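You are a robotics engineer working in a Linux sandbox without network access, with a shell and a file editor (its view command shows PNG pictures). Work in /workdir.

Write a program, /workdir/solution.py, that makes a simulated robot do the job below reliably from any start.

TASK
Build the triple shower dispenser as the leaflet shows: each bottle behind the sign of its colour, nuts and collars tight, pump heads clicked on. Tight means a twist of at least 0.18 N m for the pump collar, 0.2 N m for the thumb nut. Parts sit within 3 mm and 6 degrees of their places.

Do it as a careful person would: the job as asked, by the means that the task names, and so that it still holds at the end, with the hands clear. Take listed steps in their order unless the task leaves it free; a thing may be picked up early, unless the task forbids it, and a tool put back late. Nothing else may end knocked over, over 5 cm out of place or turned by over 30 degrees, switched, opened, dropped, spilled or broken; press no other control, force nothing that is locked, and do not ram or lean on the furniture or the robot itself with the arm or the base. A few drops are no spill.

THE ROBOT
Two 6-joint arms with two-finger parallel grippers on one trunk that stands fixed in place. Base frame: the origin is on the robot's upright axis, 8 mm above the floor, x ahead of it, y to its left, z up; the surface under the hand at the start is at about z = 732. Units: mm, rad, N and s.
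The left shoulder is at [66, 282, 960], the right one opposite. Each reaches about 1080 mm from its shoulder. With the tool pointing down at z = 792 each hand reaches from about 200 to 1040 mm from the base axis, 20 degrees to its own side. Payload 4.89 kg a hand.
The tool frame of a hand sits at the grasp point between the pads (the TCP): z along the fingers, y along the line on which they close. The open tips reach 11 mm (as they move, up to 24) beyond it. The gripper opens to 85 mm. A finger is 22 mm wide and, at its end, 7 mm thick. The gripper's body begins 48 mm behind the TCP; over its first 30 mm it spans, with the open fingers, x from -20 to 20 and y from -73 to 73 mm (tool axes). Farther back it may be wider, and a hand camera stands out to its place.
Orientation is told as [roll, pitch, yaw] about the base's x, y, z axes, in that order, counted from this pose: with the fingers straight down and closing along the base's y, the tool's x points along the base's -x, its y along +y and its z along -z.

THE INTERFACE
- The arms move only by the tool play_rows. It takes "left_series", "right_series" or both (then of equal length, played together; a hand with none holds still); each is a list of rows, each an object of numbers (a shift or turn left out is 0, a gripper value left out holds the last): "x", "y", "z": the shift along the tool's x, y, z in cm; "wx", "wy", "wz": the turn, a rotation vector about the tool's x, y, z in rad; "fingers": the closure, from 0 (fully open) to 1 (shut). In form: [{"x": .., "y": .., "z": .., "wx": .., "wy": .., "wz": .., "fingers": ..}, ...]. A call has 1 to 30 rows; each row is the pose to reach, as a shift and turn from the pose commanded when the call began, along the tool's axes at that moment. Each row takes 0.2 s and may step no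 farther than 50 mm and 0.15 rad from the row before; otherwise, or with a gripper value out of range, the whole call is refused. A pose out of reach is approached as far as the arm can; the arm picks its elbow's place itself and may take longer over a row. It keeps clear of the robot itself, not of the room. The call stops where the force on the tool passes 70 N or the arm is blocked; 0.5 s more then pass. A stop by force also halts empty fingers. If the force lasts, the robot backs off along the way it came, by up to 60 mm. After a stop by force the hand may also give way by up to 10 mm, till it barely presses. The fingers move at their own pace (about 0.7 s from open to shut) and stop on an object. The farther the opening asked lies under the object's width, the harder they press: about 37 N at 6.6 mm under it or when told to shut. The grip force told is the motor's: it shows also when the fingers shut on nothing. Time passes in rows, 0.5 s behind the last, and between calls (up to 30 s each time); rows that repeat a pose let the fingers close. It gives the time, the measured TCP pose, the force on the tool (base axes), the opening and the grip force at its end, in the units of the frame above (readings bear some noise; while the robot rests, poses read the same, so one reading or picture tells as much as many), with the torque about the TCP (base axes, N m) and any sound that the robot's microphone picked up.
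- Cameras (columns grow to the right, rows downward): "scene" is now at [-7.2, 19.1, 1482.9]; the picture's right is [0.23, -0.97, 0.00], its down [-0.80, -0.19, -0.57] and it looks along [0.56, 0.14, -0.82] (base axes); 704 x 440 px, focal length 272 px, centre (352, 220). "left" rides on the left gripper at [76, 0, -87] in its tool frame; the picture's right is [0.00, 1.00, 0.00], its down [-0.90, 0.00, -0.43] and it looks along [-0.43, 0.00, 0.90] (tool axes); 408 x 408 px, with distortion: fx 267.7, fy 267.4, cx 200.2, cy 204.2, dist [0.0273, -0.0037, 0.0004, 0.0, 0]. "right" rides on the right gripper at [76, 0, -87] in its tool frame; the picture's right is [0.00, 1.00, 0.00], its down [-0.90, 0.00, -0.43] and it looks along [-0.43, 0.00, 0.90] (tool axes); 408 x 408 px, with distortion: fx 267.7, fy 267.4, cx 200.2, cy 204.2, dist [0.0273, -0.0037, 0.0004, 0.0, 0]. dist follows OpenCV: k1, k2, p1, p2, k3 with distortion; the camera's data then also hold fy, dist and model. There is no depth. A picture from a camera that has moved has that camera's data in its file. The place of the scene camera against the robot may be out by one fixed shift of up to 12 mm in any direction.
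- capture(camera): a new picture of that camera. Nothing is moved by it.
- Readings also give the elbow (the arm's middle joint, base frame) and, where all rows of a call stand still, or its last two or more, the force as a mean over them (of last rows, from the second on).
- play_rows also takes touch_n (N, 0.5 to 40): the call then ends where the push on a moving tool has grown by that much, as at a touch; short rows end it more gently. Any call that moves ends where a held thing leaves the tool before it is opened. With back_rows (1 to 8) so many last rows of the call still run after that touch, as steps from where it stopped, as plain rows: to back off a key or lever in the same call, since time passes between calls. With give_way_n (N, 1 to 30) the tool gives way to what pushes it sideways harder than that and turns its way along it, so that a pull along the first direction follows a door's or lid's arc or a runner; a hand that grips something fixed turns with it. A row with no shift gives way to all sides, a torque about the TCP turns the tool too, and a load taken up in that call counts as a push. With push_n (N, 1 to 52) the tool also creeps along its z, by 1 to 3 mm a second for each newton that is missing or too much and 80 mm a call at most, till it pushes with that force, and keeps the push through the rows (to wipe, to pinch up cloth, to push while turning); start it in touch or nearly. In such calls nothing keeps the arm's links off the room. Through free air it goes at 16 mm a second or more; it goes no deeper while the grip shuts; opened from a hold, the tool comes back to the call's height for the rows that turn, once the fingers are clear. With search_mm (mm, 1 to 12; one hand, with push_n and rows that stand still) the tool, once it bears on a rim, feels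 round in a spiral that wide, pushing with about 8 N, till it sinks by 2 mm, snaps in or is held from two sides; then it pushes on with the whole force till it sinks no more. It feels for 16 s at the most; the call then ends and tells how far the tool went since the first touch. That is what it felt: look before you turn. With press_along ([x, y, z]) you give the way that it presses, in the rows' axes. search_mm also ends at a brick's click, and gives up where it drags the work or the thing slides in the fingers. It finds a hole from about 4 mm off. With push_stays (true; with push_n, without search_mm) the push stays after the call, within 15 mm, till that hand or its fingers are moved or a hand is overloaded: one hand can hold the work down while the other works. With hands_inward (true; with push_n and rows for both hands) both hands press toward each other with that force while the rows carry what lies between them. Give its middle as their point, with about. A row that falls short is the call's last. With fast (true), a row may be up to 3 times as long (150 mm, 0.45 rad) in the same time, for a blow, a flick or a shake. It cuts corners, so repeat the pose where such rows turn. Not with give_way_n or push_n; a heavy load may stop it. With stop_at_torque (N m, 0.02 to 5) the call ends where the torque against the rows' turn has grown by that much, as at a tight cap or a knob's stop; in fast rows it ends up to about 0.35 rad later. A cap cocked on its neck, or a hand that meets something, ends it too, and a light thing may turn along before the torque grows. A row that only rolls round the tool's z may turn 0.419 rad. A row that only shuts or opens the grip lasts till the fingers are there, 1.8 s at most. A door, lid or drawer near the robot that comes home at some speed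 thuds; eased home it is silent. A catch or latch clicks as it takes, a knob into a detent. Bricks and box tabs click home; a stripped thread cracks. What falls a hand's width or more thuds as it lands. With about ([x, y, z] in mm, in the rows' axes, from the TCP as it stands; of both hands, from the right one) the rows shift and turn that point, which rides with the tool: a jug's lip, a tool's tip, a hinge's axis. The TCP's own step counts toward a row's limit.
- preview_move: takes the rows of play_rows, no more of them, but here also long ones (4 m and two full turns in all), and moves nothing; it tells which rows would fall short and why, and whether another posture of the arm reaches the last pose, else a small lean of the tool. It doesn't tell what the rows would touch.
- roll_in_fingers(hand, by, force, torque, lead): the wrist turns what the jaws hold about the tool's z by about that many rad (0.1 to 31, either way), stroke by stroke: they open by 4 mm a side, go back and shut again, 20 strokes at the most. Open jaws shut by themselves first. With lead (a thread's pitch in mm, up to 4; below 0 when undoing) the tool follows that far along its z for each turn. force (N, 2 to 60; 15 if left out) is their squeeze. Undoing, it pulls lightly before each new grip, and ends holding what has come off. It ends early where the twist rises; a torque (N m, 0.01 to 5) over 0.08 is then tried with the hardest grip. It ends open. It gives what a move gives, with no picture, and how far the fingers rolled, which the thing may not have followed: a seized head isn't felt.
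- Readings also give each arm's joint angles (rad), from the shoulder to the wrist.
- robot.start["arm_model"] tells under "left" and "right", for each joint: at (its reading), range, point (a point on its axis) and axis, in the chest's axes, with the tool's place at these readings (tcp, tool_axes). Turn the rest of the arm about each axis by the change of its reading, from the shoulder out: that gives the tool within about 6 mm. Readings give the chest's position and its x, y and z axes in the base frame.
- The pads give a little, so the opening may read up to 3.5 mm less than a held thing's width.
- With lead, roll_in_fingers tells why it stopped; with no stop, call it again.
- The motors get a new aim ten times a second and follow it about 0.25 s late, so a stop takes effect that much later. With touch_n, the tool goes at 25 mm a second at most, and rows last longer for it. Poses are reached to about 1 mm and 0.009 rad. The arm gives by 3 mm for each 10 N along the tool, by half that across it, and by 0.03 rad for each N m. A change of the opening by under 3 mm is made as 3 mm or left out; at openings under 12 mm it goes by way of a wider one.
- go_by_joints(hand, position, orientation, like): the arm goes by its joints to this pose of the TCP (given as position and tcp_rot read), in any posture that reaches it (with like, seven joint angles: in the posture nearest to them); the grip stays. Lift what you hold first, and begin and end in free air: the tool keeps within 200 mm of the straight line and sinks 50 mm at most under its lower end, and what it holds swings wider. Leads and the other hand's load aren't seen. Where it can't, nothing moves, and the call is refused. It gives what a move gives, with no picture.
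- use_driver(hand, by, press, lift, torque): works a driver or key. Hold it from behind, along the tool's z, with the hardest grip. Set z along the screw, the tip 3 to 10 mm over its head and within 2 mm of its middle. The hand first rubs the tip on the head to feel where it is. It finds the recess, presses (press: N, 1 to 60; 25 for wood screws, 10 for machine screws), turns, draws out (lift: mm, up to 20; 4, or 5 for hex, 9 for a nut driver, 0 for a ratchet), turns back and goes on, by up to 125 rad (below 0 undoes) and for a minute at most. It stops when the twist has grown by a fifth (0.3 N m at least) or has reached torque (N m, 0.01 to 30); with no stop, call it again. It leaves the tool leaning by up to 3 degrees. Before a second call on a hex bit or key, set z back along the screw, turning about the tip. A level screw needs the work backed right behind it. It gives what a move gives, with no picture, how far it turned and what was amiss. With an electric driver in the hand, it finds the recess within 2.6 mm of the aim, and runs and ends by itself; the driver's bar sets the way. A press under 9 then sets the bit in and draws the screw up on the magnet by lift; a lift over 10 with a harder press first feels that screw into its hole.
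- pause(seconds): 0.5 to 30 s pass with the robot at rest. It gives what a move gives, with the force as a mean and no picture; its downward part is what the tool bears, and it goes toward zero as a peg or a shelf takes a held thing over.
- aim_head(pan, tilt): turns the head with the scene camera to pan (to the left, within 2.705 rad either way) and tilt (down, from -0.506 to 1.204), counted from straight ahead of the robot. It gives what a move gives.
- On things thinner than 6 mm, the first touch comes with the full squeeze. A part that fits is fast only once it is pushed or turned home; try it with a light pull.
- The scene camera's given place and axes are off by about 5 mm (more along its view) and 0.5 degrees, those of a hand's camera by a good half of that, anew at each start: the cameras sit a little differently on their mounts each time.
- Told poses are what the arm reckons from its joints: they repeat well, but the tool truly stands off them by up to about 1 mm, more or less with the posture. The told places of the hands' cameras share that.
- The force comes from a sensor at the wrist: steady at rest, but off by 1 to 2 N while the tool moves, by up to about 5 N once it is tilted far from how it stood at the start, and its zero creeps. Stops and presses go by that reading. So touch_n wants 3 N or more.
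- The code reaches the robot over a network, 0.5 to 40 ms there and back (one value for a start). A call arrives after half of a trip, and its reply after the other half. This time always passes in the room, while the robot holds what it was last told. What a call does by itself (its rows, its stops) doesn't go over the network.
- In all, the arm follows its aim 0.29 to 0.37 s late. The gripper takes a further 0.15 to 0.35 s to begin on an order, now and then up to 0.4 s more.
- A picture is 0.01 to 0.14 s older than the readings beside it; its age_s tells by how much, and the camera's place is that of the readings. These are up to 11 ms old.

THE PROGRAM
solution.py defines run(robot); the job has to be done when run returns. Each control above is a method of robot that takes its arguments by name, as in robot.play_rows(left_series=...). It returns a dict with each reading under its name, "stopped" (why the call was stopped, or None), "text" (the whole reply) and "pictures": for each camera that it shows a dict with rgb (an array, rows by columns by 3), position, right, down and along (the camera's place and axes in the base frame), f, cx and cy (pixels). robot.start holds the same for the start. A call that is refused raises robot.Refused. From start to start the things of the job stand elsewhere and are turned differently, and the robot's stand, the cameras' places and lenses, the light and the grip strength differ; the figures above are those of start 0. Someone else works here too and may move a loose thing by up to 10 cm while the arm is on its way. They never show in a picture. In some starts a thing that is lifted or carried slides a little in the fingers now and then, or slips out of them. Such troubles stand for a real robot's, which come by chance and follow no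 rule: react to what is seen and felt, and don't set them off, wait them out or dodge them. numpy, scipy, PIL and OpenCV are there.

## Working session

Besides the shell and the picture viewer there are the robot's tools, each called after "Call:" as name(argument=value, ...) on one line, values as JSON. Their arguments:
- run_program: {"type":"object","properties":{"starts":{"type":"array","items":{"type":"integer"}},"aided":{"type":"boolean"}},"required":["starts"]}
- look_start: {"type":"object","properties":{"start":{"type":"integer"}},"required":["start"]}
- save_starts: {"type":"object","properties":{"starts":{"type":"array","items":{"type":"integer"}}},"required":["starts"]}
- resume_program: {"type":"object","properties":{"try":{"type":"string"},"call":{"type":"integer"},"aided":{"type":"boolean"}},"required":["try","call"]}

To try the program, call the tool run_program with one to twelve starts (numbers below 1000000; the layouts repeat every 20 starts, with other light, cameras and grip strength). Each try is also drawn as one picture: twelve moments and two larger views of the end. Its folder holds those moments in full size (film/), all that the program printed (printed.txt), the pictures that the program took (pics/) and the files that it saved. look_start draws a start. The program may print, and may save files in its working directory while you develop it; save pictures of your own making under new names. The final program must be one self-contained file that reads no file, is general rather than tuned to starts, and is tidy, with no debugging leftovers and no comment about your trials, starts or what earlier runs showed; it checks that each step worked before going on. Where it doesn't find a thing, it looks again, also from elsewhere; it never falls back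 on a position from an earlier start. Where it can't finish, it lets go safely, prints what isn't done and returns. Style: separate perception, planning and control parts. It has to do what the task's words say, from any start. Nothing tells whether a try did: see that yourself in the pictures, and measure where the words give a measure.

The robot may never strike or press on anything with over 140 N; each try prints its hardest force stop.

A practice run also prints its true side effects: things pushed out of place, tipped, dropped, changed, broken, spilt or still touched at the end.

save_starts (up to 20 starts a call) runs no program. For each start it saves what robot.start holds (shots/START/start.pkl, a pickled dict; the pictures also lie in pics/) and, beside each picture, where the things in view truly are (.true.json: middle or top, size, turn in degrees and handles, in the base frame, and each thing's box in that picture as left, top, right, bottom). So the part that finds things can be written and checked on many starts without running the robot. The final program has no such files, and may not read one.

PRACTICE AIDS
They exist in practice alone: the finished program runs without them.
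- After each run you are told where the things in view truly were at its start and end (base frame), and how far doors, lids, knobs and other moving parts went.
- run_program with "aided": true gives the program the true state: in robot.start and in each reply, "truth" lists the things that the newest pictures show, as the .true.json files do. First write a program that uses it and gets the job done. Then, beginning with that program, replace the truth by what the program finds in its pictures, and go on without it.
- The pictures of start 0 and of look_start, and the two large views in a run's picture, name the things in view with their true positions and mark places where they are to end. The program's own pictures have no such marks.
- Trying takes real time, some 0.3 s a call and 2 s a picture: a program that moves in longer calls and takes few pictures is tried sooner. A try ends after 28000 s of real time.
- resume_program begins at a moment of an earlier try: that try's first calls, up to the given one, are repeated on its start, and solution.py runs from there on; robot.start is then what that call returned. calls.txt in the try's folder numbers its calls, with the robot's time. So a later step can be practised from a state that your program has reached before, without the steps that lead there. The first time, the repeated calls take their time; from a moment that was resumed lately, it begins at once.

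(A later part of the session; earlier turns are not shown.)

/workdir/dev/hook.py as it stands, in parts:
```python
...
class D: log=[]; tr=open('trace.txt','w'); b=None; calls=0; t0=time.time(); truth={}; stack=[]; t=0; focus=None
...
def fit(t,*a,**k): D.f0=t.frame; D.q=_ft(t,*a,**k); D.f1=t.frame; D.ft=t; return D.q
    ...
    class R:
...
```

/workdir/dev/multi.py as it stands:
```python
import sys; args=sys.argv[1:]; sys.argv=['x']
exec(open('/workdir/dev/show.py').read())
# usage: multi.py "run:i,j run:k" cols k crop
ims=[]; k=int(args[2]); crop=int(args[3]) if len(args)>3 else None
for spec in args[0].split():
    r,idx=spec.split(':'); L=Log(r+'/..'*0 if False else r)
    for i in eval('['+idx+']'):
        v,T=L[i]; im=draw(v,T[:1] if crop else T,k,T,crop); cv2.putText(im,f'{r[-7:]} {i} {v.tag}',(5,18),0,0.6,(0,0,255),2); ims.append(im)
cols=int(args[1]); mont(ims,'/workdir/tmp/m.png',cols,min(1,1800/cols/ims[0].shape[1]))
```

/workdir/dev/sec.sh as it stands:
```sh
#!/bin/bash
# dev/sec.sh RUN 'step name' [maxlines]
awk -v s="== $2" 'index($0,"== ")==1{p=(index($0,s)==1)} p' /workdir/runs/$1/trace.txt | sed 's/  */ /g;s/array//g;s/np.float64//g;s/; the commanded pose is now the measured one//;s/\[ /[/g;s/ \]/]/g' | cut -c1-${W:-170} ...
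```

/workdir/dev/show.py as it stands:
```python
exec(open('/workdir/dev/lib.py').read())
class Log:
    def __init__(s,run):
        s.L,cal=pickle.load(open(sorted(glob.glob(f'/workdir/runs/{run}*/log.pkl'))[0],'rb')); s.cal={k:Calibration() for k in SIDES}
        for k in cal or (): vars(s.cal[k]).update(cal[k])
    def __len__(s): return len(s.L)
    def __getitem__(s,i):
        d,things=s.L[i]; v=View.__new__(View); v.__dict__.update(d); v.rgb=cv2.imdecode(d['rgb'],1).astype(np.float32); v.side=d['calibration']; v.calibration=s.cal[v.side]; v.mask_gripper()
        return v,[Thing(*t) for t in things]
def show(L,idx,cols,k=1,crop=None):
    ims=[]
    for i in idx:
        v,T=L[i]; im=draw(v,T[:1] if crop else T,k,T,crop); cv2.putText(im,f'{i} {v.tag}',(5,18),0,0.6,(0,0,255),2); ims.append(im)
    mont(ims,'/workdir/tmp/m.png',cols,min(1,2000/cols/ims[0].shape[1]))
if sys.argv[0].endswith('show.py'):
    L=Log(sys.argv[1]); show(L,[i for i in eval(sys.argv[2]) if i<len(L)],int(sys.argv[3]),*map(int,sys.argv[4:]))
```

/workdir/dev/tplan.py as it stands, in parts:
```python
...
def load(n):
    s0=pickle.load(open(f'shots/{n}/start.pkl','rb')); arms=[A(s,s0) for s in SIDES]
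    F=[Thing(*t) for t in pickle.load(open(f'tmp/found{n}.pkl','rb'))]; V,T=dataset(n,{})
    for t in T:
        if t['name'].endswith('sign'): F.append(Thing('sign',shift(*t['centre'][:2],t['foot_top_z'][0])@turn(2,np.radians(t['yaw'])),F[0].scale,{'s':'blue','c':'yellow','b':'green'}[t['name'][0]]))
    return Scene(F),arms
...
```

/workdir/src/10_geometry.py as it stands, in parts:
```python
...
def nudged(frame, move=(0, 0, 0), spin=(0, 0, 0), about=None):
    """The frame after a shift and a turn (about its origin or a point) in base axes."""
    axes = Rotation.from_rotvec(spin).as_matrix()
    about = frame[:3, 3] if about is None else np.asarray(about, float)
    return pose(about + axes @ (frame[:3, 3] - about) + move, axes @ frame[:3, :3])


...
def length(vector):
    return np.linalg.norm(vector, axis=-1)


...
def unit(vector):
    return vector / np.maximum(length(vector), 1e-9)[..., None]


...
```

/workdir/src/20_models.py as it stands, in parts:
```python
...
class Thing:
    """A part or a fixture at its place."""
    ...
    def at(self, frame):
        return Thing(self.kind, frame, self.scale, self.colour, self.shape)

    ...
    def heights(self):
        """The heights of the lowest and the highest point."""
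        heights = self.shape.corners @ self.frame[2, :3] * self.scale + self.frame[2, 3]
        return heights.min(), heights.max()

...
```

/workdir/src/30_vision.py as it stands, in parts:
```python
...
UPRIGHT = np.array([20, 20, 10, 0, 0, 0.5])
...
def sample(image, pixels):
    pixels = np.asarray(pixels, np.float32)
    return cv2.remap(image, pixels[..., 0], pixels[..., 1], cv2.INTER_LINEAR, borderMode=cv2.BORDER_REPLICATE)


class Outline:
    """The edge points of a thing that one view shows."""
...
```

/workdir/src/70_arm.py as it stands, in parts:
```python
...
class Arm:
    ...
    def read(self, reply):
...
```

View /workdir/tmp/m.png

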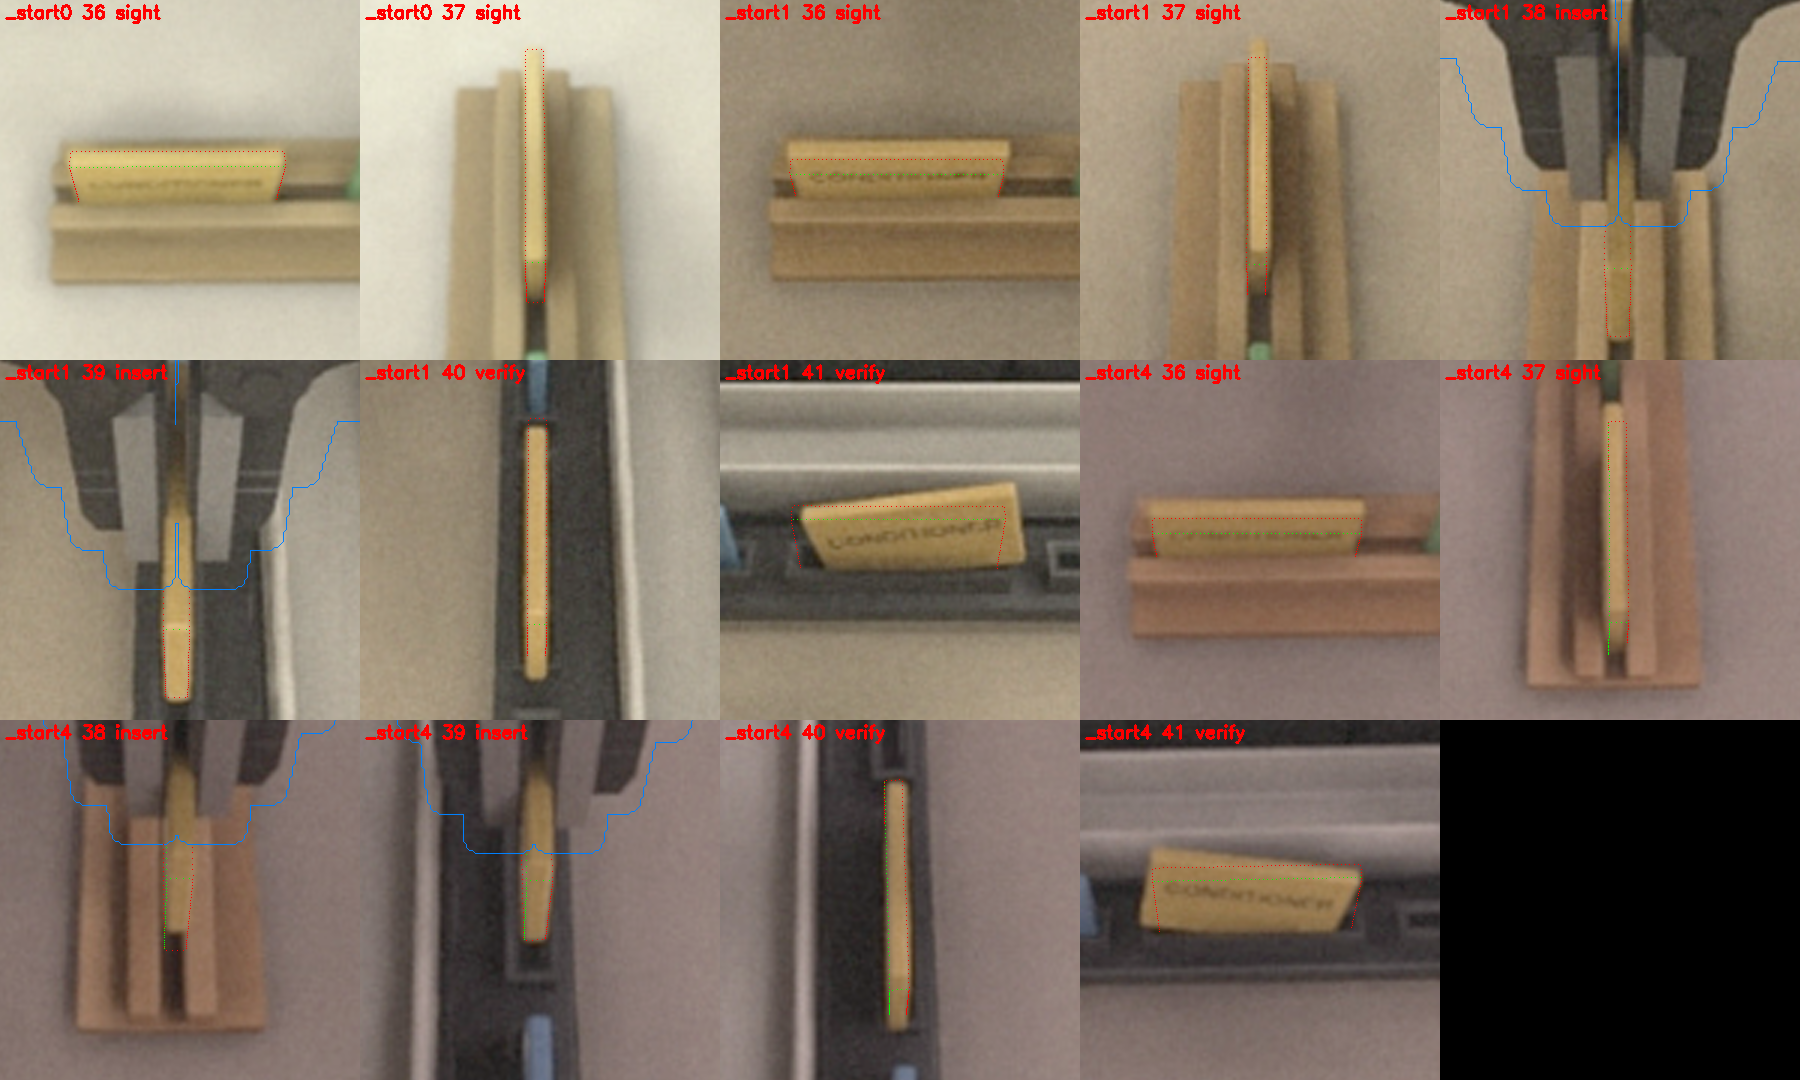

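```bash
cd /workdir && export W=150; dev/sec.sh 019_start1 'green sign' 12;dev/sec.sh 019_start1 'yellow bottle' 9; dev/sec.sh 019_start1 'bar' 12; dev/sec.sh 019_start1 'left collar' 22;  dev/sec.sh 019_start1 'left head' 20; dev/sec.sh 019_start5 'left head' 48 | grep -v push
```

```text
== green sign view 42 call 188 t 296 real 240
 search green sign [('0.89', ([420.6, 357.2, 5.4]), 0)]
 pick left at [420.6 357.2 5.4] up 0 cost 0.0 tilt 0 lift 30 
 sight [0.3 -0.1 0.] [0. 0. 0.2] like 0.84 0.88
 held 4.1/3.9 t333.2
 hold 0.77 [-1.2 -0.1 0.4] [-0.2 1.9 -0.4] true [0.2 0.2 0.1]
 ~ t334.5 stopped in row 4 (left hand): the held thing left the tool | heard open 0.0 [421.4 345. 943.9] [0.6 0.5 -0.2]
 !! the green sign slipped out of the fingers in travel [view 48 call 215]
 search green sign [('0.83', ([479.7, 351.2, 1.7]), 89)]
 pick left at [479.7 351.2 1.7] up 90 cost 3.0 tilt 60 lift 30 RELAY
 sight [0.3 -0.4 0.] [-0. -0. 0.3] like 0.76 0.81
 held 49.3/49.1 t390.3
== yellow bottle view 69 call 342 t 542 real 396
 pick left at [617.1 432.7 0.] up 0 cost 0.0 tilt 0 lift 30 
 !! the yellow bottle is not where it was in sight [view 71 call 348]
 search yellow bottle [('0.65', ([617.1, 432.4, 0.]), 0)]
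 pick left at [617.1 432.4 0.] up 0 cost 0.0 tilt 0 lift 30 
 !! the yellow bottle is not where it was in sight [view 76 call 363]
 search yellow bottle [('0.67', ([617.2, 432.4, 0.]), 0)]
 pick left at [617.2 432.4 0.] up 0 cost 0.0 tilt 0 lift 30 
 !! the yellow bottle is not where it was in sight [view 81 call 378]
== bar view 101 call 470 t 738 real 509
 pick left at [281. 23.2 13.4] up 0 cost 0.0 tilt 0 lift 30 
 sight [-0. 0.1 0.6] [0. 0. 0.1] like 0.90 0.90
 ~ t762.2 stopped in row 6 (left hand): the held thing left the tool | heard open 32.5 [281.3 23.5 812.] [-0.2 -0.4 -0.7]
 !! the bar slipped out of the fingers in pick [view 103 call 485]
 search bar [('0.87', ([281.3, 23.3, 14.]), 0)]
 pick left at [281.3 23.3 14.] up 0 cost 0.0 tilt 0 lift 30 
 sight [-0.2 -0.3 0.] [0. 0. 0.] like 0.91 0.91
 held 43.2/42.7 t812.3
 hold 0.88 [-0.4 -0. 0.] [-0.6 0.3 -0.] true [-0.1 -0.1 -0.6]
 hold 0.78 [-0.1 -0.3 0.6] [0.2 0.1 -0.1] true [0. -0.1 0.1]
 stand 0.74 [0.2 -0.4 0.] [0. 0. 0.]
== left collar view 142 call 719 t 1398 real 1094
 pick right at [464.4 -191.4 0.] up 0 cost 0.0 tilt 0 lift 30 
 !! the collar is not where it was in sight [view 144 call 725]
 search collar [('0.91', ([436.5, -269. , -0.4]), 0)]
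 pick right at [436.5 -269. -0.4] up 0 cost 0.0 tilt 0 lift 30 
 sight [-0.3 -0. 0.7] [0. 0. 0.] like 0.88 0.90
 held 30.7/31.3 t1445.6
 hold 0.84 [0.5 0.1 -0.2] [-0. -1. -0.] true [0.3 -0.2 0.9]
 hold 0.79 [0.4 0.1 -0.1] [0.1 -0.9 -0.] true [0.2 0. 0.3]
 stand 0.79 [0.2 0.1 0.] [0. 0. 0.]
 lower True [0.5 0.1 4.8] [-0.1 0.1 0.1] [-0.1 -0.6 0.2]
 ~ t1509.0 the twist at the wrist rose to the torque asked for | heard open 46.1 [544.8 58.7 892.4] [-0.4 0.2 -0.4]
 roll 31 10.472 6 [-0.4 0.5 -4.] [0.1 -0.4 -19.6]
 stand 0.76 [0. -0.1 0.] [0. 0. -0.]
 verify 0.76 [0.1 0.5 -0.1] [0.1 0.1 -0.]
== left head view 165 call 835 t 1726 real 1510
 pick right at [381.5 -224.2 10.2] up 0 cost 0.0 tilt 0 lift 30 
 sight [0.1 -0.1 0.] [0. 0. 0.1] like 0.88 0.89
 held 23.5/23.2 t1757.2
 hold 0.89 [0. 0.3 0.3] [0.1 0.4 0.1] true [0.1 -0.3 0.4]
 hold 0.82 [-0.1 -0. 0.2] [-0.1 -0.1 0.] true [-0.2 -0.2 -0.2]
 stand 0.71 [-0.1 -0.3 0.] [0. 0. 0.]
 lower True [0.3 -0.1 8.] [-0.1 -0.3 0.1] [-0.4 -0.2 0.2]
 push (12,) {} [0.3 0.7 -3.3] [0.1 -0.2 0.] [-1.1 -0.5 11.4] 
 ~ t1782.9 | heard snap open 0.0 [545.1 58.6 943.8] [-0.8 -1.1 18.3]
 push (20,) {} [-0.2 -0.2 -4.6] [0.1 -0.1 0.] [-0.8 -1.1 18.3] heard: snap
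 stand 0.72 [0.1 0.3 0.] [0. 0. 0.]
 verify 0.85 [0.2 0.1 -0.8] [-0.1 0.1 0.3]
== left head view 140 call 768 t 1728 real 1572
 pick right at [437.1 -161.8 25.2] up 180 cost 3.0 tilt 150 lift 30 RELAY
 sight [0.6 0.1 0.2] [0. 0. 0.2] like 0.75 0.81
 held 20.5/19.8 t1756.9
 hold 0.87 [-0.2 0.3 1.4] [0.3 -0.7 0.4] true [0.4 0.6 1.4]
 ~ t1767.8 stopped in row 6 (right hand): the arm was blocked (forearm on something outside); the commanded pose is now the measure | heard open 20.5 
 lower False [-3.7 0.9 17.8] [0.8 -0.9 0.1] [-1. -0.7 0.5]
 search head [('0.87', ([610.8, 108.9, 25.8]), 179)]
 pick left at [610.8 108.9 25.8] up 180 cost 3.0 tilt 135 lift 30 RELAY
 sight [-0.1 0.1 -0.4] [-0. 0. -0.2] like 0.81 0.83
 held 20.5/19.8 t1829.2
 hold 0.84 [-0.5 -0.5 -0.1] [-0.4 2.4 1.2] true [-8.3 -0.3 6.6]
 lower True [0.4 -0.3 -2.7] [0. -0.2 -0.1] [1.2 -0.4 -0.5]
 search head [('0.82', ([589.3, 186.7, 10.1]), 80)]
 pick left at [589.3 186.7 10.1] up 81 cost 3.0 tilt 45 lift 30 
 sight [0.9 0.5 -0.7] [-2.7 -6. 1.6] like 0.70 0.75
 held 19.8/19.8 t1887.9
 hold 0.64 [-0.2 0. 0.7] [0. -3.4 0.] true [-7.3 1.7 6.3]
 hold 0.64 [-0.7 -0.2 1.3] [0. -3.5 -0.4] true [1.8 0.2 -0.7]
 stand 0.69 [0.3 -0.2 0.] [0. 0. -0.1]
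 lower True [-0.4 0. 8.4] [-0.1 -0.2 -0.] [1.2 2.2 -4.5]
 ~ t1912.4 | heard thud open 0.0 [456.6 -27.8 950.2] [1.3 2. -4.2]
 !! the head did not click in press [view 156 call 885]
 search head []
 search head [('0.84', ([512.1, -306.4, 9.5]), 80)]
 pick right at [512.1 -306.4 9.5] up 81 cost 3.0 tilt 45 lift 30 
 sight [0.6 0.1 0.8] [-3.9 -1.1 -0.9] like 0.85 0.83
 held 19.8/19.8 t2020.4
 hold 0.90 [-0.8 -0.1 0.8] [0.2 3. 0.1] true [7.7 1. 6.8]
 hold 0.87 [-0.8 0.1 0.4] [0.2 1.6 0.4] true [0.7 0.6 -0.2]
 stand 0.79 [-0.4 0.8 0.] [0. 0. 0.2]
 lower True [-0.1 -0.1 7.4] [0. -0.2 -0.2] [-2.7 -1. 1.4]
 ~ t2042.5 | heard thud open 0.0 [474.2 -28.4 950.7] [-3.2 -0.7 2.3]
 !! the head did not click in press [view 171 call 969]
 search head [('0.43', ([485.2, -143. , 19.5]), 20)]
 search head [('0.84', ([495.1, -272.7, 8.7]), 82)]
 pick left at [495.1 -272.7 8.7] up 82 cost 3.6 tilt 45 lift 30 
 sight [0.3 0.8 1.1] [-0. 0. -0.3] like 0.77 0.74
```

```bash
cd /workdir && export W=190; dev/sec.sh 019_start5 'left head' 62 | grep -v push | tail -13; grep -n -A14 -E '^ *86[4]' runs/019_start5/calls.txt | cut -c1-200 | head -16; python3 dev/multi.py "019_start5:141,143,149,153,154,155,170,175,176,181" 5 1
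```

```text
 !! the fingers met something on the way to the head in pick [view 184 call 1027]
 search head [('0.86', ([495.4, -272.5, 9.8]), 82)]
 pick left at [495.4 -272.5 9.8] up 82 cost 3.0 tilt 45 lift 30 
 sight [-0. 0.7 0.3] [-0. 0. -0.1] like 0.77 0.72
 ~ t2210.0 stopped in row 5 (left hand): the arm was blocked (forearm on something outside); the commanded pose is now the measured | heard open 30.4 [496.9 -250.4 808.7] [2.8 1.7 -1.7]
 !! the fingers met something on the way to the head in pick [view 189 call 1060]
 search head [('0.86', ([495.3, -272.4, 10.1]), 82)]
 pick left at [495.3 -272.4 10.1] up 82 cost 3.0 tilt 45 lift 30 
 sight [0.1 0.4 0.] [0. -0. -0.1] like 0.78 0.76
 ~ t2271.3 stopped in row 5 (left hand): the arm was blocked (forearm on something outside); the commanded pose is now the measured | heard open 30.7 [497.3 -252.1 807.8] [3.5 1.2 -1.3]
 !! the fingers met something on the way to the head in pick [view 194 call 1093]
 search head [('0.85', ([495.3, -272.4, 10.1]), 82)]
 pick left at [495.3 -272.4 10.1] up 82 cost 3.0 tilt 45 lift 30 
864:864 1895.1 s capture
865-865 1896.5 s play_rows
866-866 1897.5 s pause
867-867 1899.1 s play_rows
868-868 1900.1 s pause
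869-869 1901.4 s play_rows
870-870 1902.4 s pause
871-871 1903.7 s play_rows
872-872 1904.7 s pause
873-873 1906.0 s play_rows
874-874 1907.0 s pause
875-875 1908.7 s play_rows
876-876 1909.7 s pause
877-877 1911.4 s play_rows
878-878 1912.4 s pause
```

View /workdir/tmp/m.png

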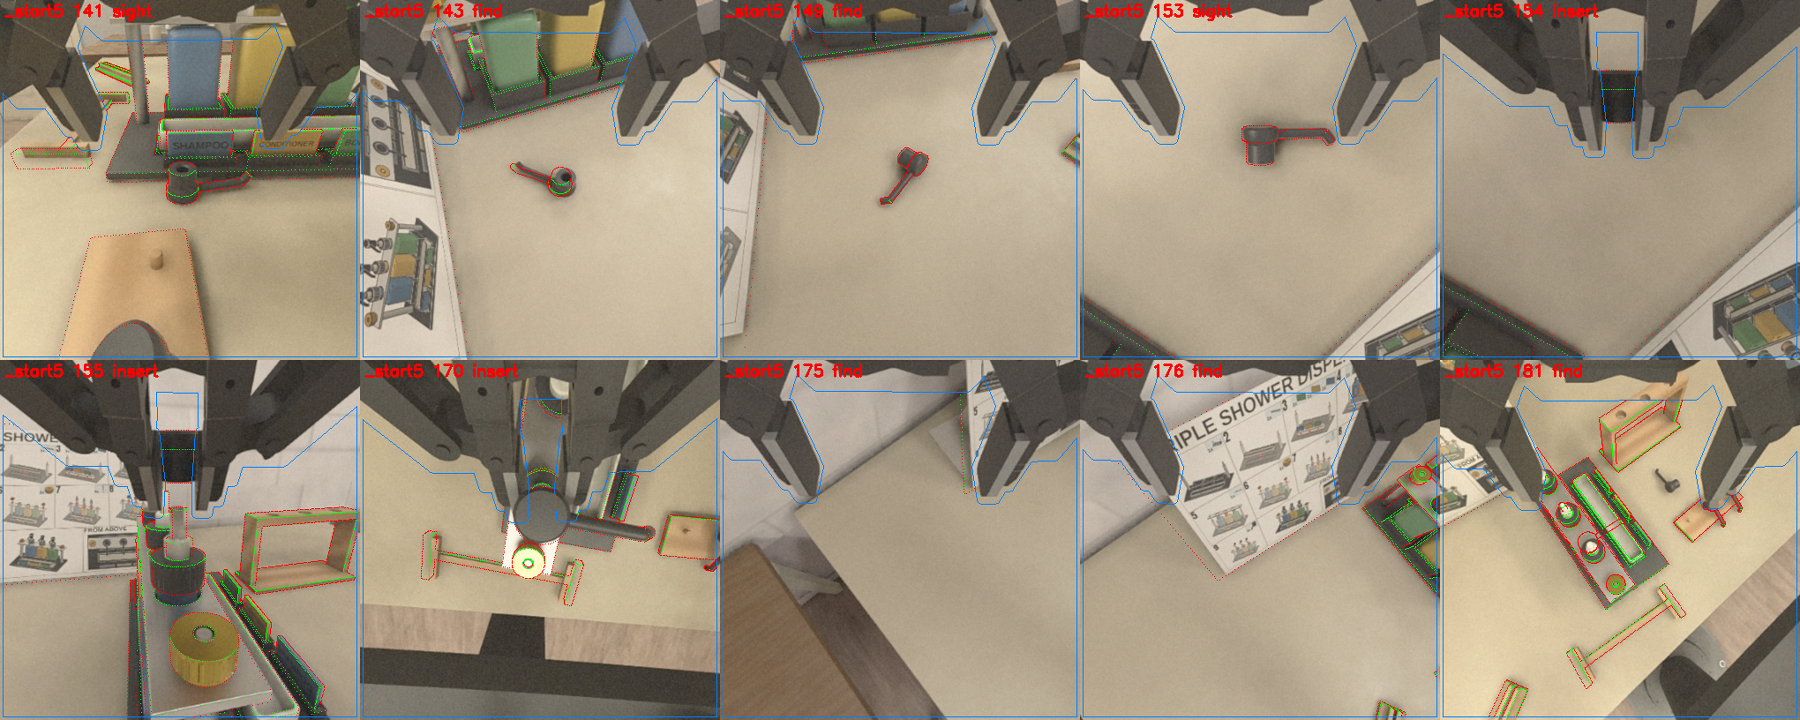

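```bash
cd /workdir && python3 dev/multi.py "019_start1:69,70,73,63,64 019_start4:57,58 019_start7:57" 4 3 75; grep -h -E '^==|sight|verify' runs/019_start[1457]/trace.txt | awk '/^==/{k=($2=="tray"||$2=="bar")?$2:($2=="yellow"?"y":"")$3} /like/{s[k]=s[k]" "substr($(NF-1),3)"/"substr($NF,3)} /^    verify/{v[k]=v[k]" "substr($2,3)} END{for(k in s)print k,"sight",s[k],"| verify",v[k]}'
```

```text
insert sight  84/84 82/82 80/80 81/79 82/84 83/83 82/80 81/82 84/83 82/81 84/84 80/81 | verify  85 78 80 78 82 86 82 82 84 80 78 84
nut sight  87/90 90/92 87/91 86/90 90/91 79/86 88/90 88/90 84/86 | verify  87 84 86 86 89 88 88 89
ybottle sight  60/55 65/79 93/92 90/90 | verify  74 81 83 81
ysign sight  68/88 79/84 84/88 67/87 84/90 | verify  69 66 69 95
head sight  88/89 88/90 88/89 83/86 83/85 84/85 75/81 81/83 70/75 85/83 77/74 77/72 78/76 79/73 80/76 78/74 78/75 77/72 81/84 88/88 86/87 | verify  85 78 81 78 71 75 82 75 75
bottle sight  89/87 90/87 89/89 86/83 89/89 88/88 89/88 91/86 | verify  84 85 84 78 81 84 82 84
collar sight  88/90 88/87 84/87 84/87 83/85 86/88 90/91 89/91 86/88 84/87 86/87 85/85 | verify  76 77 68 68 77 73 74 82 73 71 79 75
bar sight  90/90 91/91 86/82 87/81 91/85 | verify  78 72 76 73
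sign sight  83/88 84/88 76/81 74/85 81/89 78/87 84/88 84/88 82/88 82/87 | verify  93 94 91 91 92 89 94 94
tray sight  93/92 93/92 93/90 95/93 | verify  92 90 92 92
```

View /workdir/tmp/m.png

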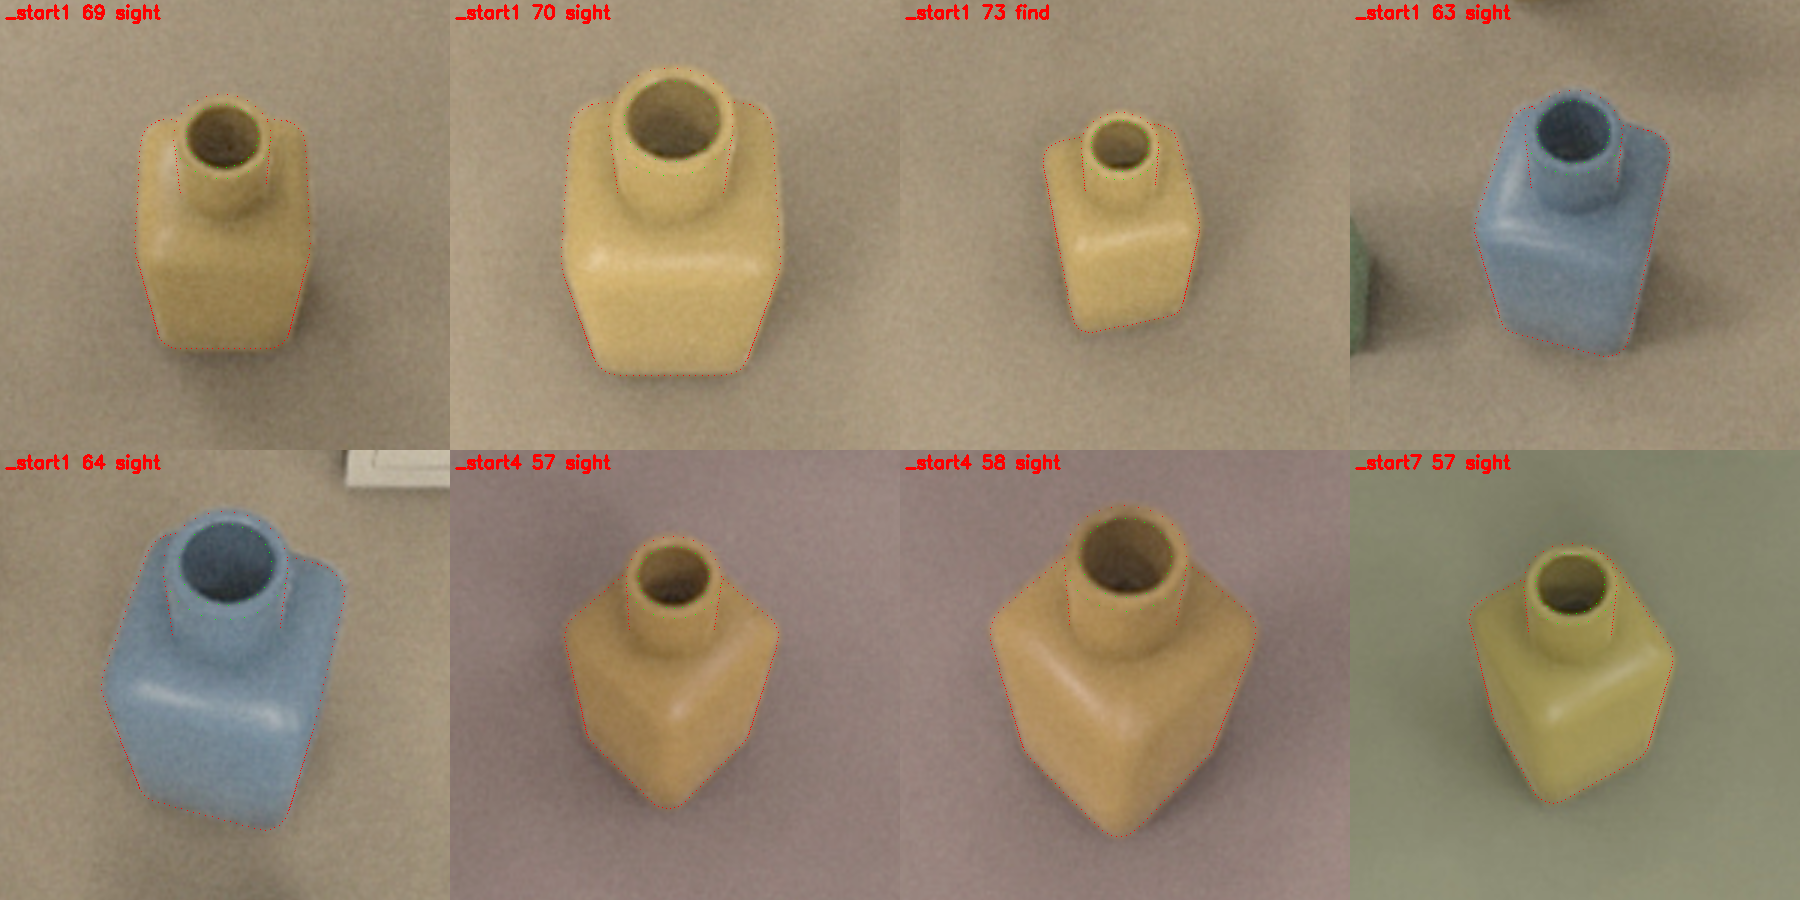

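```bash
cd /workdir && cat > dev/bench.py <<'EOF'
import sys; args=sys.argv[1:]; sys.argv=['x']
exec(open('/workdir/dev/show.py').read())
def truth_of(v,t):
    c=[u for u in getattr(v,'truth',[]) if t.kind in u['name']]
    u=min(c,key=lambda u:length(u['centre']-t.pivot)) if c else None
    return u if u and length(u['centre']-t.pivot)<16 else None
def pairs(runs,tags=('sight','verify')):
    for r in runs:
        L=Log(r); i=0; seen={}
        while i<len(L)-1:
            tag=L.L[i][0]['tag']
            if tag in tags and L.L[i+1][0]['tag']==tag:
                key=(tag,L.L[i][1][0][0],tuple((L.L[i][1][0][1][:2,3]//15))); seen[key]=seen.get(key,0)+1
                if seen[key]<2:
                    (a,_),(b,T)=L[i],L[i+1]; yield r,i,tag,[a,b],T[0],T[1:],truth_of(b,T[0])
                i+=2
            else: i+=1
EOF
cat > tmp/mk.py <<'EOF'
exec(open('/workdir/dev/bench.py').read())
B=[]
for r,i,tag,V,p,O,u in pairs(['016_start3']+['019_start%d'%n for n in(0,1,4,5,6,7)]):
    if u and u['tilt']>3 and p.frame[2,2]>.99: print('skip',r,i,p,u['tilt']); continue
    if u and u['tilt']<3: p.frame=nudged(p.frame,np.r_[(u['centre']-p.pivot)[:2],u['foot_top_z'][0]-p.heights[0]])
    q=fit(p,V,UPRIGHT,O,(3,2,2))
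    if q<.45: print('absent',r,i,p); continue
    for v in V: v.rgb=v.rgb.astype(np.uint8)
    B.append((r,i,tag,V,[(t.kind,t.frame,t.scale,t.colour) for t in [p]+O]))
pickle.dump(B,open('tmp/bench.pkl','wb')); print(len(B))
for r,i,tag,V,T in B:
    p=Thing(*T[0])
    if p.colour=='yellow' or p.kind=='nut' and i%2:
        o=''
        for v in V:
            ol=Outline(p,v,[Thing(*t) for t in T[1:]]); c=np.log((sample(v.rgb.astype(np.float32),(ol.pixels-3*ol.normals)[None])[0]+3)/v.white); c=np.median(c,0); o+=' (%.2f %.2f)'%(c[0]-c[1],c[1]-c[2])
        print(r[-2:]+p.kind[0]+tag[0]+o,end='; ')
EOF
python3 tmp/mk.py
```

```text
skip 019_start1 40 yellow sign 11
skip 019_start1 57 green sign 180
skip 019_start1 61 green sign 180
skip 019_start4 40 yellow sign 11
190
t3ss (0.10 0.54) (0.11 0.53); t3sv (0.12 0.52) (0.10 0.47); t3bs (0.13 0.47) (0.13 0.45); t3bv (0.12 0.48) (0.15 0.46); t0ss (0.15 0.48) (0.13 0.38); t1ss (0.16 0.48) (0.15 0.43); t1bs (0.09 0.42) (0.12 0.45); t1bv (0.14 0.48) (0.14 0.44); t4ss (0.10 0.45) (0.09 0.48); t4bs (0.10 0.53) (0.10 0.48); t4bv (0.10 0.57) (0.11 0.48); t4ns (0.21 0.95) (0.21 1.08); t4nv (0.22 1.07) (0.23 0.95); t4ns (0.19 1.00) (0.21 1.08); t4nv (0.21 1.02) (0.24 1.08); t5ss (0.11 0.50) (0.11 0.50); t5sv (0.11 0.53) (0.09 0.39); t5bs (0.10 0.54) (0.07 0.53); t5bv (0.11 0.56) (0.10 0.53); t5ns (0.16 0.88) (0.20 0.97); t5nv (0.16 0.88) (0.18 0.91); t5ns (0.14 0.84) (0.17 0.85); t5ns (0.15 0.79) (0.17 0.84); t5nv (0.11 0.79) (0.16 0.86); t7ss (0.13 0.50) (0.08 0.53); t7sv (0.14 0.52) (0.09 0.43); t7bs (0.09 0.52) (0.09 0.57); t7bv (0.11 0.60) (0.14 0.57); t7ns (0.21 1.12) (0.20 1.10); t7nv (0.17 1.15) (0.18 1.10); t7ns (0.13 1.16) (0.18 1.06); t7nv (0.18 1.09) (0.18 1.12); 
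```

```bash
cd /workdir && cat > tmp/tm.py <<'EOF'
exec(open('/workdir/dev/bench.py').read())
B=pickle.load(open('tmp/bench.pkl','rb'))
def mk(span,gain,side):
    def match(self,reach):
        if not len(self.points): return np.zeros(0),np.zeros(0)
        steps=np.arange(-np.ceil(2*reach)-1,np.ceil(2*reach)+2)/2
        def tones(img,o):
            line=self.pixels[:,None]+(steps+o)[:,None]*self.normals[:,None]; aside=(self.normals[:,::-1]*(1,-1))[:,None]
            return sum(sample(img,line+k*aside) for k in side)/len(side)
        v=self.view
        if getattr(v,'key',None)!=(span,gain):
            g=v.rgb.mean(2,keepdims=True); v.tone=g+gain*(cv2.GaussianBlur(v.rgb-g,(0,0),span) if span else v.rgb-g); v.key=(span,gain)
        strength=length(tones(v.tone,1)-tones(v.tone,-1))/np.sqrt(3)
        before,here,after=strength[:,:-2],strength[:,1:-1],strength[:,2:]; steps=steps[1:-1]
        worth=np.sqrt(here)*np.exp(-0.7*(steps/reach)**2)*((here>=before)&(here>after)); best=np.arange(len(worth)),worth.argmax(1)
        bend=np.maximum(2*here[best]-before[best]-after[best],1e-6)
        return steps[best[1]]+np.clip(0.25*(after[best]-before[best])/bend,-.25,.25),here[best]*(worth[best]>0)
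    return match
for r,i,tag,V,T in B:
    for v in V: v.rgb=v.rgb.astype(np.float32)
for cfg in eval(args[0]):
    Outline.match=mk(*cfg); rng=np.random.default_rng(0); R={}
    for r,i,tag,V,T in B:
        p,*O=[Thing(*t) for t in T]; q=fit(p,V,UPRIGHT,O,(2,2)); e=R.setdefault(('y' if p.colour=='yellow' else '')+p.kind[:3],([],[],[])); e[0].append(q)
        for k in range(3):
            t=p.at(nudged(p.frame,unit(rng.normal(size=3))*(4,7,12)[k])); qq=fit(t,V,UPRIGHT,O,(6,4,3,2,2)); ok=length(t.pivot-p.pivot)<2; e[2].append(ok)
            if not ok: e[1].append(qq-q)
    print(cfg); print('  ',' '.join('%s %d/%d f%d c%d|'%(k,100*min(a),100*np.mean(a),100*max(b+[-1]),100*np.mean(c)) for k,(a,b,c) in R.items()),flush=True)
EOF
(python3 tmp/tm.py '[(0,2,(-1,0,1)),(1.0,3,(-1.5,0,1.5)),(1.5,5,(-1.5,0,1.5))]' > tmp/o1 2>&1 & python3 tmp/tm.py '[(0,2,(-2.5,-1.2,0,1.2,2.5)),(1.0,4,(-2.5,-1.2,0,1.2,2.5)),(1.5,4,(-3,-1.5,0,1.5,3))]' > tmp/o2 2>&1; wait); cat tmp/o1 tmp/o2
```

```text
(0, 2, (-1, 0, 1))
   tra 79/88 f-1 c11| sig 74/88 f-1 c16| ysig 88/90 f-8 c18| bot 77/84 f-26 c23| ybot 79/86 f-17 c33| bar 68/78 f-8 c40| nut 82/87 f-36 c38| ins 70/80 f-12 c25| col 50/80 f-10 c30| hea 63/80 f-19 c30|
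(1.0, 3, (-1.5, 0, 1.5))
   tra 79/88 f-1 c11| sig 74/89 f-1 c19| ysig 88/90 f-9 c18| bot 77/85 f-26 c23| ybot 79/86 f-17 c33| bar 69/78 f-9 c43| nut 82/87 f-36 c38| ins 70/80 f-8 c28| col 48/80 f-9 c32| hea 62/80 f-20 c30|
(1.5, 5, (-1.5, 0, 1.5))
   tra 80/88 f-1 c14| sig 77/89 f-2 c19| ysig 88/90 f-8 c22| bot 78/85 f-27 c26| ybot 78/85 f-16 c33| bar 70/79 f-8 c43| nut 80/84 f-31 c38| ins 71/80 f-13 c27| col 49/81 f-7 c32| hea 63/80 f-21 c30|
(0, 2, (-2.5, -1.2, 0, 1.2, 2.5))
   tra 79/88 f-1 c11| sig 73/88 f0 c18| ysig 88/90 f-8 c18| bot 77/84 f-27 c23| ybot 80/86 f-18 c33| bar 69/78 f-8 c46| nut 84/88 f-34 c38| ins 70/80 f-8 c28| col 47/80 f-9 c30| hea 63/80 f-20 c30|
(1.0, 4, (-2.5, -1.2, 0, 1.2, 2.5))
   tra 80/88 f-1 c11| sig 75/89 f-1 c19| ysig 88/90 f-8 c22| bot 78/85 f-28 c26| ybot 80/87 f-18 c36| bar 71/80 f-8 c43| nut 82/86 f-32 c38| ins 70/80 f-14 c29| col 48/81 f-9 c33| hea 63/80 f-21 c30|
(1.5, 4, (-3, -1.5, 0, 1.5, 3))
   tra 80/88 f-2 c14| sig 77/89 f0 c18| ysig 88/90 f-8 c22| bot 77/84 f-27 c26| ybot 79/85 f-17 c36| bar 70/78 f-8 c46| nut 78/84 f-32 c38| ins 70/79 f-10 c30| col 46/80 f-5 c33| hea 63/80 f-21 c30|
```

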